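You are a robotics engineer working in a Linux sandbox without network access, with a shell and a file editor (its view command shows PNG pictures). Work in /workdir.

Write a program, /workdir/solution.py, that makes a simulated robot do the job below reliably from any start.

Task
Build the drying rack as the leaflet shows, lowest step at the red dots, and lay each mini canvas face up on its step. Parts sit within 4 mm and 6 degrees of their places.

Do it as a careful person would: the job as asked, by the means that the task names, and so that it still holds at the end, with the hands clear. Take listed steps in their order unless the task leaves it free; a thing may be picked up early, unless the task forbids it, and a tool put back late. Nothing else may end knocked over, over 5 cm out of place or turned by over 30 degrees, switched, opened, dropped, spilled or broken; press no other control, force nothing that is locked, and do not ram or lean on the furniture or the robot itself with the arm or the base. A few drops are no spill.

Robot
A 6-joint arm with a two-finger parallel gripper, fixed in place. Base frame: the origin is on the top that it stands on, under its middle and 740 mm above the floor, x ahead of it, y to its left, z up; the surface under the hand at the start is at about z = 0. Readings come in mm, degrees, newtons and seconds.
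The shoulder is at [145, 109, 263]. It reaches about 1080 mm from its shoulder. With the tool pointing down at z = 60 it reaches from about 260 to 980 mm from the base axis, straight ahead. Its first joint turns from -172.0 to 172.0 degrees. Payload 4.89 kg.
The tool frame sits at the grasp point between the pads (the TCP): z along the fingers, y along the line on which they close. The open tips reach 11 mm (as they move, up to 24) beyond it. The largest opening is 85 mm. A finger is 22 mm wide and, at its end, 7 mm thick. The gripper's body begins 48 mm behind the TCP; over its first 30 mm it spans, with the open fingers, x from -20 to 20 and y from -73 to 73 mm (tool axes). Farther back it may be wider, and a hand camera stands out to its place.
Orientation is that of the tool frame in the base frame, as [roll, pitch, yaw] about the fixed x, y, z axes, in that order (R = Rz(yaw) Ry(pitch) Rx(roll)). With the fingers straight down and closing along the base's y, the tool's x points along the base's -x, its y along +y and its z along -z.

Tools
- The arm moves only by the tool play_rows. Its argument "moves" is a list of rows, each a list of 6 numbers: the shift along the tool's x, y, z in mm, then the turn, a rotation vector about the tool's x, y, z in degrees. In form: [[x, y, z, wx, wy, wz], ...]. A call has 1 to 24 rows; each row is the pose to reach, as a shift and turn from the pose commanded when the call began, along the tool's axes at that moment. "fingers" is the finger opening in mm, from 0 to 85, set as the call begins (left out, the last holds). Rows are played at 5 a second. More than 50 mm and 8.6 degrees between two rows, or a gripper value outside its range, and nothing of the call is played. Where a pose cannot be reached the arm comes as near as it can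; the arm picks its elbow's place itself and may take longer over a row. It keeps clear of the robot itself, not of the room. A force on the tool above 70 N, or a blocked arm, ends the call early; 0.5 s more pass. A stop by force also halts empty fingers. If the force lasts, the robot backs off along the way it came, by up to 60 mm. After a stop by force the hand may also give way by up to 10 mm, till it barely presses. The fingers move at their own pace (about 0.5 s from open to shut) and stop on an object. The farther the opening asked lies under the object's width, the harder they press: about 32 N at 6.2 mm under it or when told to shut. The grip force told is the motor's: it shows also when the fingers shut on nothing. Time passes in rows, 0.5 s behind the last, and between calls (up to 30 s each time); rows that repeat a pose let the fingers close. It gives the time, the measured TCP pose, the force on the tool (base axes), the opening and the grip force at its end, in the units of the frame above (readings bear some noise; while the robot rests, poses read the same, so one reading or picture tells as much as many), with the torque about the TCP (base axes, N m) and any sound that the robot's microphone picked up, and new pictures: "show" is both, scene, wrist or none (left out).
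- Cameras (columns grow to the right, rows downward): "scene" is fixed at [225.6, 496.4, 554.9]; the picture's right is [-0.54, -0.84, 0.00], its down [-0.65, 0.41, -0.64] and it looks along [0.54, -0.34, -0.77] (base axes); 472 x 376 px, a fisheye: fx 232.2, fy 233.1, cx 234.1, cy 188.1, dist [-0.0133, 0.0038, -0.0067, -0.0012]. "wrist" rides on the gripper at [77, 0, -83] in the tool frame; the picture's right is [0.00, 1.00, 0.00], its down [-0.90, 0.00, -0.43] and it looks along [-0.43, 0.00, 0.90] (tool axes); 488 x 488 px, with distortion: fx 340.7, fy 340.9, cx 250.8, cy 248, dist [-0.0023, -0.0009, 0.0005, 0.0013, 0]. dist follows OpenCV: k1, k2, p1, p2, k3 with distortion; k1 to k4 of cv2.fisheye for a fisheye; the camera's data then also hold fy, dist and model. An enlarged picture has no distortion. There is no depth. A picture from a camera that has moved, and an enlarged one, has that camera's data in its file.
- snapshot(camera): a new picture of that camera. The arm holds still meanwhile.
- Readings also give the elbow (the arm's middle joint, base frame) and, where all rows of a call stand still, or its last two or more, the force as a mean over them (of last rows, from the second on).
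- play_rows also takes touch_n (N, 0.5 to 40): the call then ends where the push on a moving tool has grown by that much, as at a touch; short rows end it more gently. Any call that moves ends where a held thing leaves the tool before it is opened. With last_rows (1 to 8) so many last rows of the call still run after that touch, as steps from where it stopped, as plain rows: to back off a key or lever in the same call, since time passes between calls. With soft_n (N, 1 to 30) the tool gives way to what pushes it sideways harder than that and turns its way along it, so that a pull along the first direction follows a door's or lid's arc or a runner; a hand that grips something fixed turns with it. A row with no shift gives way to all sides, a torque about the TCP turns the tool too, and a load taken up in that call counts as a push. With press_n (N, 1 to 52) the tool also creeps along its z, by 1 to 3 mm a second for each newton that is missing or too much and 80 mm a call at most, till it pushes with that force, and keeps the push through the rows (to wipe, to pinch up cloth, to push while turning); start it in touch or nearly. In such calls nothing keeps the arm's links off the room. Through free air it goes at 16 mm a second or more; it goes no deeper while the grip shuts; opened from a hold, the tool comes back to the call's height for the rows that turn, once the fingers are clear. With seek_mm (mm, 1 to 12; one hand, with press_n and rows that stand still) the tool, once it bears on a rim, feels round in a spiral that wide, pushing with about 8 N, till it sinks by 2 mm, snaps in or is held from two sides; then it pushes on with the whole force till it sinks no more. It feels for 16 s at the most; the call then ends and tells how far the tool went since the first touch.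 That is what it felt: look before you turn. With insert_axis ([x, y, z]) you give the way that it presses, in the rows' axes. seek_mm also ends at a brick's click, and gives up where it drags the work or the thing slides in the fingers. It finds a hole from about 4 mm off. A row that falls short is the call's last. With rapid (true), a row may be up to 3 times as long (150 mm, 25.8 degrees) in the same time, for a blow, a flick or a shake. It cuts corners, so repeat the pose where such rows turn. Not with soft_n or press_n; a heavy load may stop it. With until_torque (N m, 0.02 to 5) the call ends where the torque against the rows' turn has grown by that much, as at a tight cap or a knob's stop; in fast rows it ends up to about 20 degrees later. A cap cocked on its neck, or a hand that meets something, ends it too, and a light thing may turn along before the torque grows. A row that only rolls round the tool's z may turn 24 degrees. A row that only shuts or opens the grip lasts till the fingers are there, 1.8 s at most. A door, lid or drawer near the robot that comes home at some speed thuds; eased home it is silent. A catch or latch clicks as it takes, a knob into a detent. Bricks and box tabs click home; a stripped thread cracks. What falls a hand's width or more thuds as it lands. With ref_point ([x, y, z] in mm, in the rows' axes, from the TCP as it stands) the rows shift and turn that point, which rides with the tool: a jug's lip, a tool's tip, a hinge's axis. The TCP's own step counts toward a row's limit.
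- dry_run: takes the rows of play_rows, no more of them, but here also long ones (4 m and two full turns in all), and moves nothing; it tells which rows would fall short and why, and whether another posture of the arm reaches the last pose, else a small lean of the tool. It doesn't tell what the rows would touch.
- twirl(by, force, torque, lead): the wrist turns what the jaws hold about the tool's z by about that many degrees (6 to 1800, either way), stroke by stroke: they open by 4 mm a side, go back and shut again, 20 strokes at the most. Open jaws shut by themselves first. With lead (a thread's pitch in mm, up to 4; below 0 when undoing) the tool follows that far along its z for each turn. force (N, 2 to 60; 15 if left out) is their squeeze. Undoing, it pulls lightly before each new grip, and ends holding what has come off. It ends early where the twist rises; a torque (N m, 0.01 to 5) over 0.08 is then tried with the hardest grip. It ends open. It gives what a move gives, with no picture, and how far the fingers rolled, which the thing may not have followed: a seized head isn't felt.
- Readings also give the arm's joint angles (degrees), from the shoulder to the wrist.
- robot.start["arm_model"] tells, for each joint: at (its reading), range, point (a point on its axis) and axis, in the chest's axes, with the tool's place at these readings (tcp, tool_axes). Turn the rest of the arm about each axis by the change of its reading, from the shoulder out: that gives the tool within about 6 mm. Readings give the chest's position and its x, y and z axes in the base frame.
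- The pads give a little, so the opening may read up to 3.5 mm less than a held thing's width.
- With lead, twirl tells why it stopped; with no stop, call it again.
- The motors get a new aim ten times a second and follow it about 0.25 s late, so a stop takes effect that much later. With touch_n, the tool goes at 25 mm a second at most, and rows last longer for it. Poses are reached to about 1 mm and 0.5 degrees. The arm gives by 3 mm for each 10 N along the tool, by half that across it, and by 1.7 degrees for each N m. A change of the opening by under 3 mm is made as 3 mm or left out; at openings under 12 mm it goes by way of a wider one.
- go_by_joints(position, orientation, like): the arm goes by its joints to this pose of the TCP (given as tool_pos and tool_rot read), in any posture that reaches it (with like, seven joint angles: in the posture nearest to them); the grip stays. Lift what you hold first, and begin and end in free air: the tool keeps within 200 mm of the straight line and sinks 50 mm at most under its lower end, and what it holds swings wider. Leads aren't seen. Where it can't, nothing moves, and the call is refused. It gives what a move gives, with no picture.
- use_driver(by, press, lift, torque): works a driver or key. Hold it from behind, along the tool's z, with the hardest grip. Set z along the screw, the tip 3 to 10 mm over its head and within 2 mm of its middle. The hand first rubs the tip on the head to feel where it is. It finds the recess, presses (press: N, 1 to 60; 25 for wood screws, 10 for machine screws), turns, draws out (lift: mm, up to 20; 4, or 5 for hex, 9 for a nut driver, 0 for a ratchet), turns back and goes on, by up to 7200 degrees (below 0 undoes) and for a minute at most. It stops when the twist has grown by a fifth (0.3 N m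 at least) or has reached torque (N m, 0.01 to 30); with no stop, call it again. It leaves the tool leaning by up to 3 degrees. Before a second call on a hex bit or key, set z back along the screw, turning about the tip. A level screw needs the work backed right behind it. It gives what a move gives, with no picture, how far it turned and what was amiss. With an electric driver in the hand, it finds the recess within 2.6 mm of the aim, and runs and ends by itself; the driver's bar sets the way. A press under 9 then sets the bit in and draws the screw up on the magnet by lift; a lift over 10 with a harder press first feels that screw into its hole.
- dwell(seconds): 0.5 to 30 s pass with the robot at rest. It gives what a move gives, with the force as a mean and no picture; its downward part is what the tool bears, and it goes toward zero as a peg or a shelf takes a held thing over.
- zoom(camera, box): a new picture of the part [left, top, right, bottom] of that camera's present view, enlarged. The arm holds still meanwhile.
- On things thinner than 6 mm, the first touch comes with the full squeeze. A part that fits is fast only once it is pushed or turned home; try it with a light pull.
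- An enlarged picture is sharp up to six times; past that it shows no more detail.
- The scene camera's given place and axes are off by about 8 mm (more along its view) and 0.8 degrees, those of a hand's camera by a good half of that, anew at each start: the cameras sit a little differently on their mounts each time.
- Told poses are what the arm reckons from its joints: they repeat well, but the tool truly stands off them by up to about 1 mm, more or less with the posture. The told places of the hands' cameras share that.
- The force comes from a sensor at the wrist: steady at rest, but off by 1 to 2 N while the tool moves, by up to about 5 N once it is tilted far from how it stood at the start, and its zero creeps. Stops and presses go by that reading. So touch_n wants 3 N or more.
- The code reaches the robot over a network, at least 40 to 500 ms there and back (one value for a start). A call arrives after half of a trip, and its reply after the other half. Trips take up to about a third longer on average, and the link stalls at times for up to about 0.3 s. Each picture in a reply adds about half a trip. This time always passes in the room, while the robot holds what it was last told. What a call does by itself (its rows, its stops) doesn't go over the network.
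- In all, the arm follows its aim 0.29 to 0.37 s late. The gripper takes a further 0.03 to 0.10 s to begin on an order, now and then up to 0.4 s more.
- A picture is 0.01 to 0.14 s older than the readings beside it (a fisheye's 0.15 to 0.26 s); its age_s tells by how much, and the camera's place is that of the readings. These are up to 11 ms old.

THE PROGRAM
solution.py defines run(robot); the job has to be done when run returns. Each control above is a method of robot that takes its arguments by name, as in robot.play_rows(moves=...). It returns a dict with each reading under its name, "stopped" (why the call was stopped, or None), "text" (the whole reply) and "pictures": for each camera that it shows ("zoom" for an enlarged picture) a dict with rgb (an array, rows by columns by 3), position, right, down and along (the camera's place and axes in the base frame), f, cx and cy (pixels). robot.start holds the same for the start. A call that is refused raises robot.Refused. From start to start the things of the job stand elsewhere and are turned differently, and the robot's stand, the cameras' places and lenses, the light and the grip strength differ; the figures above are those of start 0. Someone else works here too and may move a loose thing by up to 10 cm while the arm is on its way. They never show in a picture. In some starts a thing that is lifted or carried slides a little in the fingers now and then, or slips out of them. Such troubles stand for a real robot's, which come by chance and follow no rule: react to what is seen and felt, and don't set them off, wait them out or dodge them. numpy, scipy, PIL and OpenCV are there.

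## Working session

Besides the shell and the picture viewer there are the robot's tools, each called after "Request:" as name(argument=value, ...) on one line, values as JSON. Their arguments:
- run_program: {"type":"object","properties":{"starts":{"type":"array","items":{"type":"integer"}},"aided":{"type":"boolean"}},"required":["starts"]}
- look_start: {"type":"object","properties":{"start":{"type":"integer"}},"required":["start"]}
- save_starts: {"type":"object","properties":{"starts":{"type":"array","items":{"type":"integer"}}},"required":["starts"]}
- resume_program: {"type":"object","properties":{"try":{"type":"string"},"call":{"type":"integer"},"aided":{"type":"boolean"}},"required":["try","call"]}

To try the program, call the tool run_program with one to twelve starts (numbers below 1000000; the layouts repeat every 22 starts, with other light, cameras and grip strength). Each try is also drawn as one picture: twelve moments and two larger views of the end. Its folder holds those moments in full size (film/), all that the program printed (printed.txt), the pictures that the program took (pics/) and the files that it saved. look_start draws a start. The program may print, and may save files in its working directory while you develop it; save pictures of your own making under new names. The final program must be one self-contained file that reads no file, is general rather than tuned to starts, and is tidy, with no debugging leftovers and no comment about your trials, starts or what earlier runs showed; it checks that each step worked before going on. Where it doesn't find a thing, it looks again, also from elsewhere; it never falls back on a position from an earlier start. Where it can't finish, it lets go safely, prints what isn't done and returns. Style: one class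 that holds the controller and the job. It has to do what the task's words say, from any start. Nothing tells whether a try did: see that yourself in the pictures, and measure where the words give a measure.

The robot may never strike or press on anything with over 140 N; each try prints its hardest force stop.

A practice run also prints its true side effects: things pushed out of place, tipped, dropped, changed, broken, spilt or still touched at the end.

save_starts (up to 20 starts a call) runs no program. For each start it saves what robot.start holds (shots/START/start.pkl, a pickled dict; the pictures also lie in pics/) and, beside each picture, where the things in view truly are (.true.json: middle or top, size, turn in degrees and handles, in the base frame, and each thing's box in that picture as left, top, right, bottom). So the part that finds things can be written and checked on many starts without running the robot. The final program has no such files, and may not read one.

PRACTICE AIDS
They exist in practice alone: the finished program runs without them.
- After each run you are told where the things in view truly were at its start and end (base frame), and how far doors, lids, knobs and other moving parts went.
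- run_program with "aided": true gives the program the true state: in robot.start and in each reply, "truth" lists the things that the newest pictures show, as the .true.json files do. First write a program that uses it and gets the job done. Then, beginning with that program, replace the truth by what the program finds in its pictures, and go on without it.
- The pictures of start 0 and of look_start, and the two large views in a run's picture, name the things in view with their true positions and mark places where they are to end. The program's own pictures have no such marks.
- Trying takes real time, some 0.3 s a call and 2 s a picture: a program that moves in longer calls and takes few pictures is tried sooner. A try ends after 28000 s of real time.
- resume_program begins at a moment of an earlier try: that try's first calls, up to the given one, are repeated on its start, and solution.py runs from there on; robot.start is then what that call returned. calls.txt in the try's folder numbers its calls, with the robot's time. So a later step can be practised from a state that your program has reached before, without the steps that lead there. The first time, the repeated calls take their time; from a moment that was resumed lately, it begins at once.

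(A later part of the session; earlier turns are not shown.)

Request:
run_program(starts=[1,2,4,5,6,8,10,11,12,13,14,16], aided=true)

```text
start 1: the program ran to its end; ended at 702 s after 412 calls; force stops 0; side effects: none; picture: runs/018_start1/film.png
truly, at the start (base frame, mm): drip tray middle [284.0, -355.0, 15.0], turned -101.0 degrees; stepped side middle [352.0, 75.0, 72.0], turned -97.0 degrees; stepped side middle [347.0, 30.0, 72.0], turned -97.0 degrees; wooden rail middle [254.0, 231.0, 14.0], turned -69.0 degrees; wooden rail middle [288.0, 244.0, 14.0], turned -69.0 degrees; wooden rail middle [321.0, 257.0, 14.0], turned -69.0 degrees; wooden rail middle [355.0, 270.0, 14.0], turned -69.0 degrees; wooden rail middle [388.0, 283.0, 14.0], turned -69.0 degrees; wooden rail middle [422.0, 296.0, 14.0], turned -69.0 degrees; green mini canvas middle [382.0, -583.0, 9.0], turned -75.0 degrees; magenta mini canvas middle [531.0, -543.0, 9.0], turned -53.0 degrees; violet mini canvas middle [209.0, -552.0, 9.0], turned -127.0 degrees; leaflet middle [579.0, -214.0, 133.0], turned -90.0 degrees; oak base middle [310.0, -133.0, 18.0], turned -90.0 degrees
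truly, at the end (base frame, mm): drip tray middle [310.0, -133.0, 44.0], turned -90.0 degrees; stepped side middle [310.0, -45.0, 77.0], turned -90.0 degrees; stepped side middle [310.0, -221.0, 77.0], turned -90.0 degrees; wooden rail middle [222.0, -133.0, 77.0], turned 90.0 degrees; wooden rail middle [254.0, -133.0, 77.0], turned 90.0 degrees; wooden rail middle [294.0, -133.0, 107.0], turned 90.0 degrees; wooden rail middle [326.0, -133.0, 107.0], turned -90.0 degrees; wooden rail middle [366.0, -134.0, 137.0], turned 90.0 degrees; wooden rail middle [398.0, -134.0, 137.0], turned 90.0 degrees; green mini canvas middle [238.0, -132.0, 91.0], turned -90.0 degrees; magenta mini canvas middle [310.0, -134.0, 121.0], turned -90.0 degrees; violet mini canvas middle [382.0, -133.0, 151.0], turned -90.0 degrees; leaflet middle [579.0, -214.0, 133.0], turned -90.0 degrees; oak base middle [310.0, -133.0, 18.0], turned -90.0 degrees; side stand middle [349.0, 52.0, 13.0], turned -97.0 degrees
Taking up the green canvas again: the green canvas is not where it was
The rack is built and the canvases lie on it.

start 2: the program ran to its end; ended at 741 s after 398 calls; force stops 0; side effects: none; picture: runs/018_start2/film.png
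truly, at the start (base frame, mm): drip tray middle [490.0, 1.0, 15.0], turned -42.0 degrees; stepped side middle [209.0, 300.0, 72.0], turned -51.0 degrees; stepped side middle [237.0, 265.0, 72.0], turned -51.0 degrees; wooden rail middle [8.0, 410.0, 14.0], turned -61.0 degrees; wooden rail middle [39.0, 427.0, 14.0], turned -61.0 degrees; wooden rail middle [71.0, 444.0, 14.0], turned -61.0 degrees; wooden rail middle [103.0, 462.0, 14.0], turned -61.0 degrees; wooden rail middle [134.0, 479.0, 14.0], turned -61.0 degrees; wooden rail middle [166.0, 496.0, 14.0], turned -61.0 degrees; green mini canvas middle [696.0, -157.0, 9.0], turned 162.0 degrees; magenta mini canvas middle [767.0, 45.0, 9.0], turned -12.0 degrees; violet mini canvas middle [406.0, -219.0, 9.0], turned -161.0 degrees; rail cradle middle [87.0, 453.0, 7.0], turned 29.0 degrees; side stand middle [223.0, 283.0, 13.0], turned -51.0 degrees; leaflet middle [549.0, 276.0, 133.0], turned -45.0 degrees
truly, at the end (base frame, mm): drip tray middle [313.0, 125.0, 44.0], turned 135.0 degrees; stepped side middle [251.0, 187.0, 77.0], turned -45.0 degrees; stepped side middle [375.0, 63.0, 77.0], turned -45.0 degrees; wooden rail middle [374.0, 187.0, 137.0], turned 135.0 degrees; wooden rail middle [352.0, 164.0, 137.0], turned 135.0 degrees; wooden rail middle [323.0, 136.0, 107.0], turned 135.0 degrees; wooden rail middle [273.0, 86.0, 77.0], turned 135.0 degrees; wooden rail middle [250.0, 64.0, 77.0], turned -45.0 degrees; wooden rail middle [301.0, 113.0, 107.0], turned 135.0 degrees; green mini canvas middle [262.0, 73.0, 91.0], turned -45.0 degrees; magenta mini canvas middle [315.0, 124.0, 121.0], turned -45.0 degrees; violet mini canvas middle [363.0, 176.0, 151.0], turned -45.0 degrees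; leaflet middle [549.0, 276.0, 133.0], turned -45.0 degrees; oak base middle [313.0, 125.0, 18.0], turned -45.0 degrees; side stand middle [223.0, 282.0, 13.0], turned -51.0 degrees
The rack is built and the canvases lie on it.

start 4: the program ran to its end; ended at 822 s after 426 calls; force stops 0; side effects: none; picture: runs/018_start4/film.png
truly, at the start (base frame, mm): drip tray middle [339.0, -154.0, 15.0], turned -91.0 degrees; stepped side middle [328.0, 276.0, 72.0], turned -101.0 degrees; stepped side middle [319.0, 232.0, 72.0], turned -101.0 degrees; wooden rail middle [196.0, 490.0, 14.0], turned -111.0 degrees; wooden rail middle [230.0, 477.0, 14.0], turned -111.0 degrees; wooden rail middle [263.0, 464.0, 14.0], turned -111.0 degrees; wooden rail middle [297.0, 452.0, 14.0], turned -111.0 degrees; wooden rail middle [331.0, 439.0, 14.0], turned -111.0 degrees; wooden rail middle [364.0, 426.0, 14.0], turned -111.0 degrees; green mini canvas middle [333.0, -298.0, 9.0], turned -170.0 degrees; magenta mini canvas middle [585.0, -345.0, 9.0], turned -84.0 degrees; violet mini canvas middle [128.0, -355.0, 9.0], turned 160.0 degrees; leaflet middle [574.0, 6.0, 133.0], turned -91.0 degrees; oak base middle [310.0, 67.0, 18.0], turned -90.0 degrees
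truly, at the end (base frame, mm): drip tray middle [308.0, 67.0, 44.0], turned -90.0 degrees; stepped side middle [310.0, 155.0, 77.0], turned -90.0 degrees; stepped side middle [311.0, -21.0, 77.0], turned -90.0 degrees; wooden rail middle [398.0, 66.0, 137.0], turned 90.0 degrees; wooden rail middle [366.0, 66.0, 137.0], turned 90.0 degrees; wooden rail middle [326.0, 66.0, 107.0], turned 90.0 degrees; wooden rail middle [294.0, 67.0, 107.0], turned 90.0 degrees; wooden rail middle [255.0, 67.0, 77.0], turned 90.0 degrees; wooden rail middle [222.0, 67.0, 77.0], turned 90.0 degrees; green mini canvas middle [240.0, 66.0, 91.0], turned -90.0 degrees; magenta mini canvas middle [311.0, 65.0, 121.0], turned -90.0 degrees; violet mini canvas middle [382.0, 65.0, 151.0], turned -90.0 degrees; leaflet middle [574.0, 6.0, 133.0], turned -91.0 degrees; oak base middle [310.0, 67.0, 18.0], turned -90.0 degrees; side stand middle [324.0, 254.0, 13.0], turned -101.0 degrees
Taking up the tray again: the tray is not where it was
The rack is built and the canvases lie on it.

start 5: the program ran to its end; ended at 776 s after 411 calls; force stops 0; side effects: none; picture: runs/018_start5/film.png
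truly, at the start (base frame, mm): drip tray middle [517.0, -116.0, 15.0], turned -44.0 degrees; stepped side middle [251.0, 235.0, 72.0], turned -44.0 degrees; stepped side middle [284.0, 204.0, 72.0], turned -44.0 degrees; wooden rail middle [106.0, 345.0, 14.0], turned -48.0 degrees; wooden rail middle [133.0, 369.0, 14.0], turned -48.0 degrees; wooden rail middle [160.0, 393.0, 14.0], turned -48.0 degrees; wooden rail middle [186.0, 417.0, 14.0], turned -48.0 degrees; wooden rail middle [213.0, 442.0, 14.0], turned -48.0 degrees; wooden rail middle [240.0, 466.0, 14.0], turned -48.0 degrees; green mini canvas middle [737.0, -237.0, 9.0], turned 127.0 degrees; magenta mini canvas middle [810.0, -135.0, 9.0], turned -45.0 degrees; violet mini canvas middle [583.0, -311.0, 9.0], turned -97.0 degrees; oak base middle [384.0, 55.0, 18.0], turned -45.0 degrees; leaflet middle [621.0, 181.0, 133.0], turned -50.0 degrees
truly, at the end (base frame, mm): drip tray middle [385.0, 56.0, 44.0], turned 135.0 degrees; stepped side middle [321.0, 117.0, 77.0], turned -45.0 degrees; stepped side middle [446.0, -8.0, 77.0], turned -45.0 degrees; wooden rail middle [321.0, -8.0, 77.0], turned 135.0 degrees; wooden rail middle [344.0, 14.0, 77.0], turned -45.0 degrees; wooden rail middle [372.0, 43.0, 107.0], turned 135.0 degrees; wooden rail middle [394.0, 66.0, 107.0], turned 135.0 degrees; wooden rail middle [424.0, 94.0, 137.0], turned 135.0 degrees; wooden rail middle [446.0, 117.0, 137.0], turned -45.0 degrees; green mini canvas middle [333.0, 4.0, 91.0], turned -45.0 degrees; magenta mini canvas middle [384.0, 55.0, 121.0], turned -45.0 degrees; violet mini canvas middle [435.0, 105.0, 151.0], turned -45.0 degrees; leaflet middle [621.0, 181.0, 133.0], turned -50.0 degrees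; oak base middle [384.0, 55.0, 18.0], turned -45.0 degrees; side stand middle [268.0, 220.0, 13.0], turned -44.0 degrees
The rack is built and the canvases lie on it.

start 6: the program ran to its end; ended at 752 s after 432 calls; force stops 0; side effects: none; picture: runs/018_start6/film.png
truly, at the start (base frame, mm): drip tray middle [268.0, -362.0, 15.0], turned -90.0 degrees; stepped side middle [307.0, 73.0, 72.0], turned -83.0 degrees; stepped side middle [312.0, 29.0, 72.0], turned -83.0 degrees; wooden rail middle [273.0, 291.0, 14.0], turned -97.0 degrees; wooden rail middle [309.0, 286.0, 14.0], turned -97.0 degrees; wooden rail middle [344.0, 281.0, 14.0], turned -97.0 degrees; wooden rail middle [380.0, 277.0, 14.0], turned -97.0 degrees; wooden rail middle [416.0, 272.0, 14.0], turned -97.0 degrees; wooden rail middle [451.0, 267.0, 14.0], turned -97.0 degrees; green mini canvas middle [289.0, -552.0, 9.0], turned -94.0 degrees; magenta mini canvas middle [448.0, -569.0, 9.0], turned 172.0 degrees; violet mini canvas middle [206.0, -592.0, 9.0], turned 82.0 degrees; leaflet middle [564.0, -261.0, 133.0], turned -86.0 degrees; oak base middle [310.0, -133.0, 18.0], turned -90.0 degrees
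truly, at the end (base frame, mm): drip tray middle [309.0, -132.0, 44.0], turned -90.0 degrees; stepped side middle [310.0, -45.0, 77.0], turned -90.0 degrees; stepped side middle [310.0, -221.0, 77.0], turned -90.0 degrees; wooden rail middle [399.0, -133.0, 137.0], turned 90.0 degrees; wooden rail middle [327.0, -133.0, 107.0], turned 90.0 degrees; wooden rail middle [254.0, -133.0, 77.0], turned 90.0 degrees; wooden rail middle [223.0, -132.0, 77.0], turned 90.0 degrees; wooden rail middle [294.0, -133.0, 107.0], turned 90.0 degrees; wooden rail middle [366.0, -133.0, 137.0], turned 90.0 degrees; green mini canvas middle [238.0, -133.0, 91.0], turned -90.0 degrees; magenta mini canvas middle [311.0, -133.0, 121.0], turned -90.0 degrees; violet mini canvas middle [383.0, -133.0, 151.0], turned -90.0 degrees; leaflet middle [564.0, -261.0, 133.0], turned -86.0 degrees; oak base middle [310.0, -133.0, 18.0], turned -90.0 degrees; side stand middle [309.0, 51.0, 13.0], turned -83.0 degrees
Taking up the tray again: the tray is not where it was
Taking up the violet canvas again: the violet canvas slipped out
The rack is built and the canvases lie on it.

start 8: the program ran to its end; ended at 780 s after 423 calls; force stops 0; side effects: none; picture: runs/018_start8/film.png
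truly, at the start (base frame, mm): drip tray middle [408.0, -123.0, 15.0], turned -47.0 degrees; stepped side middle [172.0, 278.0, 72.0], turned -47.0 degrees; stepped side middle [203.0, 245.0, 72.0], turned -47.0 degrees; wooden rail middle [-2.0, 366.0, 14.0], turned -51.0 degrees; wooden rail middle [26.0, 389.0, 14.0], turned -51.0 degrees; wooden rail middle [54.0, 411.0, 14.0], turned -51.0 degrees; wooden rail middle [82.0, 434.0, 14.0], turned -51.0 degrees; wooden rail middle [109.0, 457.0, 14.0], turned -51.0 degrees; wooden rail middle [137.0, 480.0, 14.0], turned -51.0 degrees; magenta mini canvas middle [708.0, 13.0, 9.0], turned 31.0 degrees; violet mini canvas middle [530.0, -318.0, 9.0], turned -159.0 degrees; leaflet middle [478.0, 331.0, 133.0], turned -42.0 degrees; side stand middle [187.0, 262.0, 13.0], turned -47.0 degrees; oak base middle [313.0, 125.0, 18.0], turned -45.0 degrees; rail cradle middle [68.0, 423.0, 7.0], turned 39.0 degrees
truly, at the end (base frame, mm): drip tray middle [313.0, 125.0, 44.0], turned 135.0 degrees; stepped side middle [250.0, 187.0, 77.0], turned -45.0 degrees; stepped side middle [375.0, 63.0, 77.0], turned -45.0 degrees; wooden rail middle [352.0, 165.0, 137.0], turned 135.0 degrees; wooden rail middle [301.0, 114.0, 107.0], turned 135.0 degrees; wooden rail middle [250.0, 63.0, 77.0], turned 135.0 degrees; wooden rail middle [273.0, 86.0, 77.0], turned 135.0 degrees; wooden rail middle [323.0, 136.0, 107.0], turned 135.0 degrees; wooden rail middle [375.0, 187.0, 137.0], turned -45.0 degrees; green mini canvas middle [263.0, 73.0, 91.0], turned -45.0 degrees; magenta mini canvas middle [313.0, 126.0, 121.0], turned -45.0 degrees; violet mini canvas middle [364.0, 176.0, 151.0], turned -45.0 degrees; leaflet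 middle [478.0, 331.0, 133.0], turned -42.0 degrees; oak base middle [313.0, 125.0, 18.0], turned -45.0 degrees; side stand middle [187.0, 262.0, 13.0], turned -47.0 degrees
Taking up the violet canvas again: the violet canvas slipped out
The rack is built and the canvases lie on it.

start 10: the program ran to its end; ended at 713 s after 386 calls; force stops 0; side effects: none; picture: runs/018_start10/film.png
truly, at the start (base frame, mm): drip tray middle [467.0, -24.0, 15.0], turned -46.0 degrees; stepped side middle [183.0, 298.0, 72.0], turned -38.0 degrees; stepped side middle [219.0, 270.0, 72.0], turned -38.0 degrees; wooden rail middle [57.0, 388.0, 14.0], turned -30.0 degrees; wooden rail middle [75.0, 419.0, 14.0], turned -30.0 degrees; wooden rail middle [93.0, 450.0, 14.0], turned -30.0 degrees; wooden rail middle [111.0, 481.0, 14.0], turned -30.0 degrees; wooden rail middle [129.0, 513.0, 14.0], turned -30.0 degrees; wooden rail middle [147.0, 544.0, 14.0], turned -30.0 degrees; green mini canvas middle [645.0, -169.0, 9.0], turned -39.0 degrees; magenta mini canvas middle [764.0, 11.0, 9.0], turned 30.0 degrees; violet mini canvas middle [431.0, -302.0, 9.0], turned 65.0 degrees; rail cradle middle [102.0, 466.0, 7.0], turned 60.0 degrees; side stand middle [201.0, 284.0, 13.0], turned -38.0 degrees
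truly, at the end (base frame, mm): drip tray middle [314.0, 127.0, 44.0], turned 135.0 degrees; stepped side middle [251.0, 188.0, 77.0], turned -45.0 degrees; stepped side middle [375.0, 63.0, 77.0], turned -45.0 degrees; wooden rail middle [252.0, 63.0, 77.0], turned 135.0 degrees; wooden rail middle [274.0, 86.0, 77.0], turned 135.0 degrees; wooden rail middle [301.0, 114.0, 107.0], turned 135.0 degrees; wooden rail middle [324.0, 137.0, 107.0], turned 135.0 degrees; wooden rail middle [353.0, 165.0, 137.0], turned 135.0 degrees; wooden rail middle [375.0, 188.0, 137.0], turned 135.0 degrees; green mini canvas middle [263.0, 74.0, 91.0], turned -45.0 degrees; magenta mini canvas middle [764.0, 11.0, 9.0], turned 30.0 degrees; violet mini canvas middle [363.0, 177.0, 151.0], turned -45.0 degrees; leaflet middle [593.0, 226.0, 133.0], turned -43.0 degrees; oak base middle [313.0, 125.0, 18.0], turned -45.0 degrees; side stand middle [201.0, 284.0, 13.0], turned -38.0 degrees
Taking up the magenta canvas again: there is no clear way
Taking up the magenta canvas again: there is no clear way
Taking up the magenta canvas again: there is no clear way
Taking up the magenta canvas again: there is no clear way
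Taking up the magenta canvas again: there is no clear way
Taking up the magenta canvas again: there is no clear way
Not in place: magenta canvas

start 11: the program ran to its end; ended at 857 s after 419 calls; force stops 0; side effects: none; picture: runs/018_start11/film.png
truly, at the start (base frame, mm): drip tray middle [468.0, -40.0, 15.0], turned -48.0 degrees; stepped side middle [157.0, 274.0, 72.0], turned -33.0 degrees; stepped side middle [195.0, 250.0, 72.0], turned -33.0 degrees; wooden rail middle [28.0, 403.0, 14.0], turned -44.0 degrees; wooden rail middle [53.0, 429.0, 14.0], turned -44.0 degrees; wooden rail middle [78.0, 455.0, 14.0], turned -44.0 degrees; wooden rail middle [103.0, 482.0, 14.0], turned -44.0 degrees; wooden rail middle [128.0, 508.0, 14.0], turned -44.0 degrees; wooden rail middle [152.0, 534.0, 14.0], turned -44.0 degrees; green mini canvas middle [602.0, -167.0, 9.0], turned -38.0 degrees; magenta mini canvas middle [722.0, -45.0, 9.0], turned -37.0 degrees; violet mini canvas middle [518.0, -297.0, 9.0], turned -14.0 degrees; leaflet middle [536.0, 245.0, 133.0], turned -44.0 degrees; oak base middle [313.0, 125.0, 18.0], turned -45.0 degrees
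truly, at the end (base frame, mm): drip tray middle [312.0, 124.0, 44.0], turned 135.0 degrees; stepped side middle [251.0, 188.0, 77.0], turned -45.0 degrees; stepped side middle [376.0, 63.0, 77.0], turned -45.0 degrees; wooden rail middle [252.0, 64.0, 77.0], turned 135.0 degrees; wooden rail middle [274.0, 86.0, 77.0], turned -45.0 degrees; wooden rail middle [302.0, 115.0, 107.0], turned 135.0 degrees; wooden rail middle [325.0, 137.0, 107.0], turned 135.0 degrees; wooden rail middle [353.0, 165.0, 137.0], turned 135.0 degrees; wooden rail middle [375.0, 188.0, 137.0], turned 135.0 degrees; green mini canvas middle [263.0, 74.0, 91.0], turned -45.0 degrees; magenta mini canvas middle [313.0, 126.0, 121.0], turned -45.0 degrees; violet mini canvas middle [364.0, 177.0, 151.0], turned -45.0 degrees; leaflet middle [536.0, 245.0, 133.0], turned -44.0 degrees; oak base middle [313.0, 125.0, 18.0], turned -45.0 degrees; side stand middle [176.0, 262.0, 13.0], turned -33.0 degrees
Taking up the tray again: the tray is not where it was
The rack is built and the canvases lie on it.

start 12: the program ran to its end; ended at 422 s after 327 calls; force stops 0; side effects: none; picture: runs/018_start12/film.png
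truly, at the start (base frame, mm): drip tray middle [314.0, -171.0, 15.0], turned -88.0 degrees; stepped side middle [316.0, 272.0, 72.0], turned -93.0 degrees; stepped side middle [313.0, 227.0, 72.0], turned -93.0 degrees; wooden rail middle [248.0, 499.0, 14.0], turned -120.0 degrees; wooden rail middle [279.0, 481.0, 14.0], turned -120.0 degrees; wooden rail middle [310.0, 463.0, 14.0], turned -120.0 degrees; wooden rail middle [342.0, 446.0, 14.0], turned -120.0 degrees; wooden rail middle [373.0, 428.0, 14.0], turned -120.0 degrees; wooden rail middle [404.0, 410.0, 14.0], turned -120.0 degrees; green mini canvas middle [353.0, -368.0, 9.0], turned -93.0 degrees; magenta mini canvas middle [530.0, -374.0, 9.0], turned 42.0 degrees; leaflet middle [551.0, -25.0, 133.0], turned -90.0 degrees; oak base middle [310.0, 67.0, 18.0], turned -90.0 degrees
truly, at the end (base frame, mm): drip tray middle [311.0, 67.0, 44.0], turned -90.0 degrees; stepped side middle [323.0, 162.0, 38.0], turned -90.0 degrees; stepped side middle [310.0, -21.0, 77.0], turned -90.0 degrees; wooden rail middle [248.0, 499.0, 14.0], turned -120.0 degrees; wooden rail middle [279.0, 481.0, 14.0], turned -120.0 degrees; wooden rail middle [310.0, 463.0, 14.0], turned -120.0 degrees; wooden rail middle [342.0, 446.0, 14.0], turned -120.0 degrees; wooden rail middle [373.0, 428.0, 14.0], turned -120.0 degrees; wooden rail middle [404.0, 410.0, 14.0], turned -120.0 degrees; green mini canvas middle [353.0, -368.0, 9.0], turned -93.0 degrees; magenta mini canvas middle [530.0, -374.0, 9.0], turned 42.0 degrees; violet mini canvas middle [205.0, -350.0, 9.0], turned -153.0 degrees; leaflet middle [551.0, -25.0, 133.0], turned -90.0 degrees
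Taking up the side again: the side slipped out
Taking up the side again: no side is to be seen
Taking up the side again: there is no clear way
Taking up the side again: no side is to be seen
Taking up the side again: there is no clear way
Taking up the side again: no side is to be seen
Not in place: side, rail, rail, rail, rail, rail, rail, green canvas, magenta canvas, violet canvas

start 13: the program ran to its end; ended at 727 s after 396 calls; force stops 0; side effects: none; picture: runs/018_start13/film.png
truly, at the start (base frame, mm): drip tray middle [304.0, -149.0, 15.0], turned -85.0 degrees; stepped side middle [300.0, 284.0, 72.0], turned -91.0 degrees; stepped side middle [299.0, 239.0, 72.0], turned -91.0 degrees; wooden rail middle [209.0, 461.0, 14.0], turned -80.0 degrees; wooden rail middle [244.0, 467.0, 14.0], turned -80.0 degrees; wooden rail middle [280.0, 473.0, 14.0], turned -80.0 degrees; wooden rail middle [315.0, 479.0, 14.0], turned -80.0 degrees; wooden rail middle [351.0, 485.0, 14.0], turned -80.0 degrees; wooden rail middle [386.0, 491.0, 14.0], turned -80.0 degrees; green mini canvas middle [361.0, -368.0, 9.0], turned -91.0 degrees; magenta mini canvas middle [577.0, -321.0, 9.0], turned 158.0 degrees; violet mini canvas middle [203.0, -368.0, 9.0], turned 33.0 degrees; rail cradle middle [297.0, 476.0, 7.0], turned 10.0 degrees; side stand middle [299.0, 261.0, 13.0], turned -91.0 degrees
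truly, at the end (base frame, mm): drip tray middle [312.0, 67.0, 44.0], turned -90.0 degrees; stepped side middle [310.0, 155.0, 77.0], turned -90.0 degrees; stepped side middle [310.0, -21.0, 77.0], turned -90.0 degrees; wooden rail middle [254.0, 66.0, 77.0], turned 90.0 degrees; wooden rail middle [222.0, 67.0, 77.0], turned 90.0 degrees; wooden rail middle [293.0, 67.0, 107.0], turned 90.0 degrees; wooden rail middle [326.0, 67.0, 107.0], turned 90.0 degrees; wooden rail middle [365.0, 66.0, 137.0], turned 90.0 degrees; wooden rail middle [398.0, 67.0, 137.0], turned 90.0 degrees; green mini canvas middle [238.0, 67.0, 91.0], turned -90.0 degrees; magenta mini canvas middle [310.0, 67.0, 121.0], turned -90.0 degrees; violet mini canvas middle [382.0, 67.0, 151.0], turned -90.0 degrees; leaflet middle [559.0, 61.0, 133.0], turned -91.0 degrees; oak base middle [310.0, 67.0, 18.0], turned -90.0 degrees; side stand middle [299.0, 261.0, 13.0], turned -91.0 degrees
The rack is built and the canvases lie on it.

start 14: the program ran to its end; ended at 743 s after 404 calls; force stops 0; side effects: none; picture: runs/018_start14/film.png
truly, at the start (base frame, mm): drip tray middle [358.0, -157.0, 15.0], turned 101.0 degrees; stepped side middle [323.0, 281.0, 72.0], turned -103.0 degrees; stepped side middle [313.0, 237.0, 72.0], turned -103.0 degrees; wooden rail middle [185.0, 525.0, 14.0], turned -122.0 degrees; wooden rail middle [215.0, 506.0, 14.0], turned -122.0 degrees; wooden rail middle [246.0, 487.0, 14.0], turned -122.0 degrees; wooden rail middle [277.0, 468.0, 14.0], turned -122.0 degrees; wooden rail middle [307.0, 449.0, 14.0], turned -122.0 degrees; wooden rail middle [338.0, 430.0, 14.0], turned -122.0 degrees; green mini canvas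 middle [328.0, -414.0, 9.0], turned -101.0 degrees; magenta mini canvas middle [459.0, -357.0, 9.0], turned 110.0 degrees; leaflet middle [584.0, 7.0, 133.0], turned -90.0 degrees; side stand middle [318.0, 259.0, 13.0], turned -103.0 degrees; oak base middle [310.0, 67.0, 18.0], turned -90.0 degrees
truly, at the end (base frame, mm): drip tray middle [310.0, 67.0, 44.0], turned -90.0 degrees; stepped side middle [310.0, 155.0, 77.0], turned -90.0 degrees; stepped side middle [310.0, -21.0, 77.0], turned -90.0 degrees; wooden rail middle [398.0, 67.0, 137.0], turned 90.0 degrees; wooden rail middle [366.0, 67.0, 137.0], turned 90.0 degrees; wooden rail middle [326.0, 67.0, 107.0], turned 90.0 degrees; wooden rail middle [294.0, 67.0, 107.0], turned 90.0 degrees; wooden rail middle [254.0, 67.0, 77.0], turned 90.0 degrees; wooden rail middle [222.0, 67.0, 77.0], turned 90.0 degrees; green mini canvas middle [238.0, 67.0, 91.0], turned -90.0 degrees; magenta mini canvas middle [311.0, 67.0, 121.0], turned -90.0 degrees; violet mini canvas middle [382.0, 67.0, 151.0], turned -90.0 degrees; leaflet middle [584.0, 7.0, 133.0], turned -90.0 degrees; oak base middle [310.0, 67.0, 18.0], turned -90.0 degrees; side stand middle [318.0, 259.0, 13.0], turned -103.0 degrees
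The rack is built and the canvases lie on it.

start 16: the program ran to its end; ended at 734 s after 401 calls; force stops 0; side effects: none; picture: runs/018_start16/film.png
truly, at the start (base frame, mm): drip tray middle [344.0, -148.0, 15.0], turned -91.0 degrees; stepped side middle [319.0, 293.0, 72.0], turned -91.0 degrees; stepped side middle [318.0, 248.0, 72.0], turned -91.0 degrees; wooden rail middle [241.0, 441.0, 14.0], turned -71.0 degrees; wooden rail middle [275.0, 452.0, 14.0], turned -71.0 degrees; wooden rail middle [309.0, 464.0, 14.0], turned -71.0 degrees; wooden rail middle [344.0, 475.0, 14.0], turned -71.0 degrees; wooden rail middle [378.0, 487.0, 14.0], turned -71.0 degrees; wooden rail middle [412.0, 498.0, 14.0], turned -71.0 degrees; green mini canvas middle [325.0, -368.0, 9.0], turned -90.0 degrees; magenta mini canvas middle [502.0, -397.0, 9.0], turned 70.0 degrees; violet mini canvas middle [144.0, -310.0, 9.0], turned -21.0 degrees; leaflet middle [575.0, -26.0, 133.0], turned -90.0 degrees; side stand middle [318.0, 270.0, 13.0], turned -91.0 degrees; oak base middle [310.0, 67.0, 18.0], turned -90.0 degrees; rail cradle middle [327.0, 469.0, 7.0], turned 19.0 degrees
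truly, at the end (base frame, mm): drip tray middle [309.0, 67.0, 44.0], turned -90.0 degrees; stepped side middle [310.0, 155.0, 77.0], turned -90.0 degrees; stepped side middle [310.0, -21.0, 77.0], turned -90.0 degrees; wooden rail middle [221.0, 67.0, 77.0], turned 90.0 degrees; wooden rail middle [254.0, 67.0, 77.0], turned 90.0 degrees; wooden rail middle [294.0, 67.0, 107.0], turned 90.0 degrees; wooden rail middle [326.0, 67.0, 107.0], turned -90.0 degrees; wooden rail middle [366.0, 67.0, 137.0], turned 90.0 degrees; wooden rail middle [398.0, 67.0, 137.0], turned 90.0 degrees; green mini canvas middle [239.0, 67.0, 91.0], turned -90.0 degrees; magenta mini canvas middle [311.0, 66.0, 121.0], turned -90.0 degrees; violet mini canvas middle [381.0, 67.0, 151.0], turned -90.0 degrees; leaflet middle [575.0, -26.0, 133.0], turned -90.0 degrees; oak base middle [310.0, 67.0, 18.0], turned -90.0 degrees; side stand middle [318.0, 270.0, 13.0], turned -91.0 degrees
The rack is built and the canvases lie on it.
```

```bash
cd /workdir && ls && wc -l dev/p*.py dev/hooks.py && cat dev/p1_geom.py dev/p2_parts.py
```

```text
dev
mont.py
pics
runs
shots
solution.py
start0
tab.py
  178 dev/p1_geom.py
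  179 dev/p2_parts.py
  178 dev/p3_vision.py
  120 dev/p4_search.py
  475 dev/p5_job.py
   59 dev/hooks.py
 1189 total
"""Builds the drying rack from the leaflet and lays the three mini canvases on it.

Poses are 4x4 matrices in the robot's base frame, in millimetres; angles are in degrees.
The rack's frame lies on the table under the middle of the oak base, with x pointing away
from the red dots and y to the left.
"""
from itertools import islice, product
from types import SimpleNamespace

import cv2
import numpy as np
from numpy.linalg import inv, norm
from scipy.ndimage import gaussian_filter1d
from scipy.optimize import least_squares
from scipy.spatial.transform import Rotation


# ---------------------------------------------------------------- rigid motions

def shift(x=0.0, y=0.0, z=0.0):
    pose = np.eye(4)
    pose[:3, 3] = x, y, z
    return pose


def twist(steps):
    """Poses from rows of a shift and a rotation vector."""
    steps = np.asarray(steps, float)
    poses = np.zeros(steps.shape[:-1] + (4, 4))
    poses[..., :3, :3] = Rotation.from_rotvec(steps[..., 3:], degrees=True).as_matrix()
    poses[..., :3, 3] = steps[..., :3]
    poses[..., 3, 3] = 1
    return poses


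def untwist(poses):
    turns = Rotation.from_matrix(poses[..., :3, :3]).as_rotvec(degrees=True)
    return np.concatenate([poses[..., :3, 3], turns], -1)


def turn(axis, degrees):
    return twist(np.eye(6)[3 + "xyz".index(axis)] * degrees)


def apply(poses, points):
    return np.asarray(points, float) @ np.swapaxes(poses[..., :3, :3], -1, -2) + poses[..., None, :3, 3]


def unit(vectors):
    return vectors / np.maximum(norm(vectors, axis=-1, keepdims=True), 1e-9)


def dot(a, b):
    return (a * b).sum(-1)


def apart(a, b):
    """Distance and angle between two poses."""
    step = untwist(inv(a) @ b)
    return norm(step[:3]), norm(step[3:])


def heading(pose):
    return np.degrees(np.arctan2(pose[1, 0], pose[0, 0]))


def eased(rows):
    """Fractions of a move that starts and ends gently, in a little more than so many rows."""
    count = int(np.ceil(rows)) + 2
    sizes = np.minimum(np.minimum(np.arange(1, count + 1), np.arange(count, 0, -1)), 2.5)
    return np.cumsum(sizes) / sizes.sum()


def line(start, end, step=34.0):
    move = untwist(inv(start) @ end)
    return start @ twist(np.outer(eased(max(norm(move[:3]) / step, norm(move[3:]) / 6)), move))


def to_segment(points, a, b):
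    along = np.clip(dot(points - a, b - a) / np.maximum(dot(b - a, b - a), 1e-9), 0, 1)
    return norm(points - a - along[..., None] * (b - a), axis=-1)


def to_box(points, box):
    """Signed distance to a box given as x0, x1, y0, y1, z0, z1."""
    out = np.maximum(np.subtract(box[0::2], points), np.subtract(points, box[1::2]))
    return norm(np.maximum(out, 0), axis=-1) + np.minimum(out.max(-1), 0)


# ---------------------------------------------------------------- the arm and its hand

DOWN = np.diag([-1.0, 1.0, -1.0, 1.0])
UP = np.array([0.0, 0.0, 1.0])
UPPER_ARM, FOREARM, SHOULDER_OFFSET, WRIST_OFFSET, WRIST_LINK, TOOL_LENGTH = 425, 392, 138, 134, 100, 242
POLE = np.array([-70.0, -157.0])
PLINTH = (-130, 150, -200, 131, 0, 100)


def tip_reach(gap):
    """How far the finger tips stand beyond the TCP at this opening."""
    return np.sqrt(57 ** 2 - (gap / 2 - 5.5) ** 2) - 33


def hand_spheres(gap, closed):
    """Centres (tool frame) and radii of spheres that cover the hand as it shuts from one opening to another."""
    half, tip = gap / 2, tip_reach(closed)
    spheres = [(80, 0, -96, 36), (52, 0, -125, 25)]
    spheres += [(0, 0, z, radius) for z, radius in ((-118, 44), (-150, 48), (-195, 52), (-242, 68))]
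    for x, side in product((-1, 0, 1), (-1, 1)):
        spheres += [(10 * x, side * (half + y), tip - back, 1) for y, back in product((1, 6.5), (1, 10, 20))]
        spheres += [(6 * x, side * (half + 9), tip - 28, 6), (6 * x, side * (half + 16), tip - 47, 11),
                    (6 * x, side * max(half + 21, 52), -62, 13)]
        spheres += [(12 * x, side * y, z, 9) for y, z in product((0, 16, 32), (-57, -74))]
    spheres = np.array(spheres, float)
    return spheres[:, :3], spheres[:, 3]


def posture(poses, hub, load=()):
    """For tool poses: the margin of the arm and of held points to the robot itself and to the
    joints' ends, and points along the forearm and the wrist."""
    x, y, z = (poses[..., :3, k] for k in range(3))
    wrist = poses[..., :3, 3] - TOOL_LENGTH * z - hub
    radius = np.hypot(wrist[..., 0], wrist[..., 1])
    pan = np.arctan2(wrist[..., 1], wrist[..., 0]) - np.arcsin(WRIST_OFFSET / np.maximum(radius, WRIST_OFFSET))
    out = np.stack([np.cos(pan), np.sin(pan), 0 * pan], -1)
    left = np.cross(UP, out)
    link = unit(np.cross(z, left))
    inner = wrist - WRIST_LINK * link
    span = np.hypot(dot(inner, out), inner[..., 2]) + 1e-6
    lift = np.arctan2(dot(inner, out), inner[..., 2]) - np.arccos(
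        np.clip((UPPER_ARM ** 2 + span ** 2 - FOREARM ** 2) / (2 * UPPER_ARM * span), -1, 1))
    roll = np.degrees(np.arctan2(dot(y, link), -dot(x, link)))
    shoulder = hub + SHOULDER_OFFSET * left
    rise = UPPER_ARM * (np.sin(lift)[..., None] * out + np.cos(lift)[..., None] * UP)
    inner, elbow = hub + inner, hub + rise
    forearm_end = inner - WRIST_OFFSET * left
    margins = [to_segment(inner, shoulder, shoulder + rise) - 138, UPPER_ARM + FOREARM - 12 - span,
               radius - WRIST_OFFSET - 20, 4 * (175 - abs(roll)), 400 * (0.98 - abs(dot(z, left)))]
    for a, b in ((shoulder, shoulder + rise), (shoulder + rise, elbow), (elbow, forearm_end)):
        margins.append(to_segment(POLE, a[..., :2], b[..., :2]) - (72 if b is forearm_end else 85))
    points = apply(poses, [(77, 0, -95), (0, 40, -60), (0, -40, -60), (0, 0, -150), (0, 0, -240), (0, 0, 0), *load])
    sizes = np.array([111, 120, 120, 155, 155, 100] + [92] * len(load))
    for a, b in ((shoulder, shoulder + rise), (hub, shoulder), (hub, hub * [1, 1, 0.4])):
        margins.append((to_segment(points, a[..., None, :], b[..., None, :]) - sizes).min(-1))
    margins.append((to_box(points[..., :6, :], PLINTH) - (sizes[:6] - 70)).min(-1))
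    links = [inner, (inner + forearm_end) / 2] + [forearm_end + share * (elbow - forearm_end) for share in (0, 0.2, 0.4, 0.6)]
    return np.min(margins, 0), np.stack(links, -2)


def about_hub(pose, hub):
    """Azimuth, radius and height of a pose about the first joint's axis."""
    x, y = pose[:2, 3] - hub[:2]
    return np.array([np.degrees(np.arctan2(y, x)), np.hypot(x, y), pose[2, 3]])


def moved_to(poses, places, hub):
    """The poses, unturned, at other azimuths, radii and heights."""
    azimuth, radius, height = np.moveaxis(places, -1, 0)
    poses = np.array(poses)
    poses[..., :3, 3] = np.stack([hub[0] + radius * np.cos(np.radians(azimuth)),
                                  hub[1] + radius * np.sin(np.radians(azimuth)), height], -1)
    return poses


def sweep(start, end, hub, long_way=False):
    """Poses that swing the tool round the first joint; what it holds level at both ends stays level."""
    _, _, z, w = Rotation.from_matrix(end[:3, :3] @ start[:3, :3].T).as_quat(canonical=True)
    yaw = 2 * np.degrees(np.arctan2(z, w))
    yaw -= 360 * np.sign(yaw) * long_way
    tilt = untwist(inv(turn("z", yaw) @ start) @ end) * [0, 0, 0, 1, 1, 1]
    first, last = about_hub(start, hub), about_hub(end, hub)
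    length = np.hypot(np.radians(last[0] - first[0]) * max(first[1], last[1]), norm((last - first)[1:]))
    rows = max(length / 30, (abs(yaw) + norm(tilt)) / 6)
    if rows < 1e-3:
        return end[None]
    shares = eased(rows)[:, None]
    turned = twist(shares * [0, 0, 0, 0, 0, yaw]) @ start @ twist(shares * tilt)
    return moved_to(turned, first + shares * (last - first), hub)


# ---------------------------------------------------------------- the parts
# Each kind of part has edges to fit, boxes that hide what lies behind them, a bulk that must not be
# hit, colour marks to search for, and, if it is to be carried, grips and equally good ways to lie.

BASE_TOP, GROOVE_FLOOR, GROOVE_OFFSET, NOTCH_OFFSET = 29, 13, 88, 16
STEPS = ((-72, 68), (0, 98), (72, 128))
RAIL_RINGS = ((81, 5.85), (82, 3.9), (94, 3.9), (95, 5.85), (99, 5.85), (100, 4.7))


def pieces(corners, length=12.0, closed=True):
    """A chain of corners cut into short straight pieces."""
    corners = np.array(corners, float)
    cut = []
    for a, b in list(zip(corners, np.roll(corners, -1, 0)))[:None if closed else -1]:
        stops = np.linspace(a, b, int(np.ceil(norm(b - a) / length)) + 1)
        cut += zip(stops, stops[1:])
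    return cut


def rectangle(x, y, z, length):
    return pieces([(-x, -y, z), (x, -y, z), (x, y, z), (-x, y, z)], length)


def border(x, y, z):
    return np.mean(rectangle(x, y, z, 20), 1)


def patch(xs, ys, z):
    return np.array(list(product(xs, ys, [z])), float)


def spaced(end, count):
    return np.linspace(-end, end, count)


def grip(x, z, lean, spin, width, overlap):
    """A tool pose in a part's frame with the pads at x and z and the tips by the overlap beyond."""
    return shift(x, 0, z) @ turn("z", spin) @ turn("y", lean) @ DOWN @ shift(z=overlap - tip_reach(width))


def dip(lean):
    """How far a leaning finger's corner hangs under the middle of its tip."""
    return 11 * abs(np.sin(np.radians(lean)))


def fixed_edges(edges):
    edges = np.array(edges, float)
    return lambda _eye: edges


def tray_edges():
    knob = [(10 * np.cos(a), 10 * np.sin(a), 30) for a in np.arange(14) * np.pi / 7]
    edges = 2 * pieces(knob)
    for sign, z in product((-1, 1), (0, 8.5)):
        edges += pieces([(-92, 75.8 * sign, z), (92, 75.8 * sign, z)], 16, False)
        edges += pieces([(99.8 * sign, -68, z), (99.8 * sign, 68, z)], 16, False)
    return edges


def side_edges():
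    notch = [(-6.1, 0), (-4.6, 1.5), (-4.6, 8), (4.6, 8), (4.6, 1.5), (6.1, 0)]
    step = [(-36, 0), *((end * NOTCH_OFFSET + x, depth) for end in (-1, 1) for x, depth in notch), (36, 0)]
    top = [(middle + x, height - depth) for middle, height in STEPS for x, depth in step]
    edges = [((x, -4.5, z), (x, 4.5, z)) for x, z in top]
    for y in (-4.5, 4.5):
        outline = pieces([(x, y, z) for x, z in [(-108, 0), *top, (108, 0)]], 16)
        edges += [(a, b) for a, b in outline if norm(b - a) > 6]
    return edges


def rail_edges(eye):
    """Outlines and shoulders of a rail, which depend on where it is seen from."""
    x, radius, share = np.moveaxis(RAIL_PIECES, -1, 0)
    angle = np.arctan2(eye[2], eye[1]) + share * np.arccos(radius / max(norm(eye[1:]), 7))
    return np.stack([x, radius * np.cos(angle), radius * np.sin(angle)], -1)


def rail_pieces():
    """A rail's edges as place along it, radius, and share of the way from its near side to its outline."""
    edges = []
    for end, share in product((-1, 1), (-1, 1)):
        outline = [(end * x, radius, share) for x, radius in ((0, 5.85), (72, 5.85), *RAIL_RINGS)]
        edges += pieces(outline[:2], 12, False) + pieces(outline[1:], 3.1, False)
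        edges += [((end * x, radius, 0), (end * x, radius, 0.6 * share)) for x, radius in RAIL_RINGS]
    return np.array(edges, float)


RAIL_PIECES = rail_pieces()

BASE = SimpleNamespace(
    edges=fixed_edges(rectangle(125, 110, BASE_TOP, 16)),
    boxes=[(-125, 125, -110, 110, 0, BASE_TOP)],
    bulk=[(-125, 125, -110, 110, 0, BASE_TOP), (-115, -103, -74, 74, 0, 35), (103, 115, -74, 74, 0, 35)],
    marks=[(0.6, "wood", patch(spaced(90, 5), spaced(70, 4), 29)), (0.4, "wood", border(119, 104, 29)),
           (-0.6, "wood", border(137, 122, 29)), (0.2, "walnut", patch(spaced(90, 6), (-88, 88), 29)),
           (-0.2, "walnut", patch(spaced(90, 6), (-72, 72), 29)), (0.3, "red", patch([-109], (-12, 0, 12), 35))])

STAND = SimpleNamespace(boxes=[(-130, 151, -216, 131, 68, 98)], bulk=[(-130, 151, -216, 131, 68, 98)])

LEAFLET_SHEET = shift(-51) @ turn("y", 29.6)
LEAFLET = SimpleNamespace(
    edges=fixed_edges(pieces([(0, -210, 0), (0, 210, 0), (0, 210, 305), (0, -210, 305)], 20)),
    boxes=[(0, 4, -211, 211, 0, 307)],
    bulk=[(-4, 8, -216, 216, 0, 312)],
    marks=[(weight, "white", patch([0.568 * z - 51], ys, z)) for z in (90, 10, 170, 255)
           for weight, ys in ((0.25, spaced(203, 12)), (-0.15, (-226, -218, 218, 226)))]
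    + [(-0.3, "white", patch([-60], spaced(190, 12), 0))])

TRAY = SimpleNamespace(
    name="tray", width=22, opening=42, hover=30, lift=45, slack=8, entry=12, drop=2, heights=(0,),
    play=(12, 12, 0, 0, 0, 6),
    edges=fixed_edges(tray_edges()),
    boxes=[(-100, 100, -76, 76, 0, 8.5), (-7, 7, -7, 7, 0, 30)],
    bulk=[(-100, 100, -76, 76, 0, 3), (-10, 10, -10, 10, 0, 30)],
    marks=[(0.2, "black", patch(spaced(4, 2), spaced(4, 2), 20)), (0.4, "white", patch(spaced(75, 6), spaced(50, 4), 5)),
           (0.4, "white", border(95, 71, 5)), (-0.7, "white", border(107, 83, 5))],
    grips=[(abs(lean) + 10 * (spin % 180 > 0), grip(0, 19 + dip(lean) / 3, lean, spin, 22, 11))
           for lean in (0, 10, -10, 17, -17, 24, -24, 32, -32) for spin in range(0, 360, 45)],
    twins=[(0, turn("z", spin)) for spin in (0, 180)])

SIDE = SimpleNamespace(
    name="side", width=9, opening=22, hover=50, lift=50, slack=10, entry=22, drop=13, heights=(8,),
    play=(8, 1.5, 9, 3, 5, 0.5),
    edges=fixed_edges(side_edges()),
    boxes=[(x - 36, 108, -4.5, 4.5, 0, z - 8) for x, z in STEPS]
    + [(x + a, x + b, -4.5, 4.5, 0, z - 0.6) for x, z in STEPS for a, b in ((-36, -21), (-11, 11), (21, 36))],
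    bulk=[(x - 36, 108, -4.5, 4.5, 0, z) for x, z in STEPS],
    marks=[(weight, "bright", patch(x + np.array([-31, -26, -6, 0, 6, 26, 31]), ys, z))
           for x, z in (STEPS[1], STEPS[0], STEPS[2]) for weight, ys in ((1 / 3, [0]), (-0.25, (-11, 11)))]
    + [(-0.1, "bright", patch((1.6 * x, 1.66 * x), [0], z)) for x, z in STEPS[::2]],
    grips=[(abs(lean) + abs(x - 12) + (z - 77) + spin / 30, grip(x, z, lean, spin, 9, 19))
           for lean in (0, 6, -6, 12, -12, 18, -18, 25, -25) for x in (10, 3, -4) for z in (77, 87) for spin in (0, 180)],
    twins=[(0, np.eye(4))])

RAIL = SimpleNamespace(
    name="rail", width=11.7, opening=25, hover=19, lift=35, slack=4, entry=13, drop=1.5, heights=(14, 6),
    play=(8, 8, 8, 0, 5, 4),
    edges=rail_edges,
    boxes=[(-100, 100, -3.5, 3.5, -3.5, 3.5)],
    bulk=[(-100, 100, -5.9, 5.9, -5.9, 5.9)],
    marks=[(0.6, "walnut", patch(spaced(76, 12), (-2, 2), 0)), (-0.6, "walnut", patch(spaced(76, 12), (-12, 12), 0)),
           (0.4, "wood", patch((-96, -88, -78, 78, 88, 96), [0], 0)),
           (-0.4, "wood", np.vstack([patch((-107, 107), spaced(3, 3), 0), patch((-90, 90), (-12, 12), 0)]))],
    grips=[(3 * abs(lean) + abs(x + 12) + 2 * abs(roll),
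            turn("z", spin) @ turn("x", roll) @ grip(x, dip(lean) / 2, lean, 0, 11.7, 4.5))
           for lean in (0, 15, -15) for x in (-12, -34, 30) for roll in (0, 20, -20) for spin in (0, 180)],
    twins=[(abs(roll), turn("z", spin) @ turn("x", roll))
           for roll in (0, 10, -10, 18, -18, 25, -25, 30, -30, 36, -36) for spin in (0, 180)])


def canvas(colour):
    """A mini canvas; its dark end lies along x."""
    return SimpleNamespace(
        name=f"{colour} canvas", colour=colour, width=50.8, opening=61, hover=25, lift=35, slack=6, entry=10, drop=4,
        heights=(8.5,), play=(12, 10, 0, 0, 0, 6),
        edges=fixed_edges(rectangle(75.85, 25.35, 7.2, 13) + rectangle(76, 25.4, -8.2, 18)
                          + [((x, y, -8.5), (x, y, 8.5)) for x, y in product((-76, 76), (-25.5, 25.5))]),
        boxes=[(-76, 76, -25.5, 25.5, -8.5, 7.4)],
        bulk=[(-76, 76, -25.5, 25.5, -8.5, 8.5)],
        marks=[(1.0, colour, patch(np.linspace(-70, 45, 9), spaced(19, 3), 8.5)), (-0.8, colour, border(81, 32, 8.5)),
               (0.15, "black", patch((68, 72), spaced(19, 3), 8.5))],
        grips=[(abs(lean) + abs(x) * 0.6, grip(x, dip(lean) - 6.5 * (1 - np.cos(np.radians(lean))), lean, spin, 50.8, 6.5))
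               for lean in (0, 12, -12, 20, -20, 26, -26, 33, 40, 48, 56, 64) for x in spaced(60, 9) for spin in (0, 180)],
        twins=[(0, np.eye(4))])


CANVASES = [canvas(colour) for colour in ("green", "magenta", "violet")]


def leaflet_steps():
    """The leaflet's steps in order: a kind of part, its place in the rack's frame, and the steps that cover it."""
    rails = [(RAIL, shift(x + end * NOTCH_OFFSET, 0, GROOVE_FLOOR + z - 4) @ turn("z", 90), [9 + k])
             for k, (x, z) in enumerate(STEPS) for end in (-1, 1)]
    sides = [(SIDE, shift(0, end * GROOVE_OFFSET, GROOVE_FLOOR), range(3, 9)) for end in (-1, 1)]
    canvases = [(kind, shift(x, 0, GROOVE_FLOOR + z + 10.4) @ turn("z", 90), []) for kind, (x, z) in zip(CANVASES, STEPS)]
    return [SimpleNamespace(kind=kind, place=place, covers=covers, thing=None, tries=0)
            for kind, place, covers in [(TRAY, shift(z=BASE_TOP), range(3, 9)), *sides, *rails, *canvases]]
```

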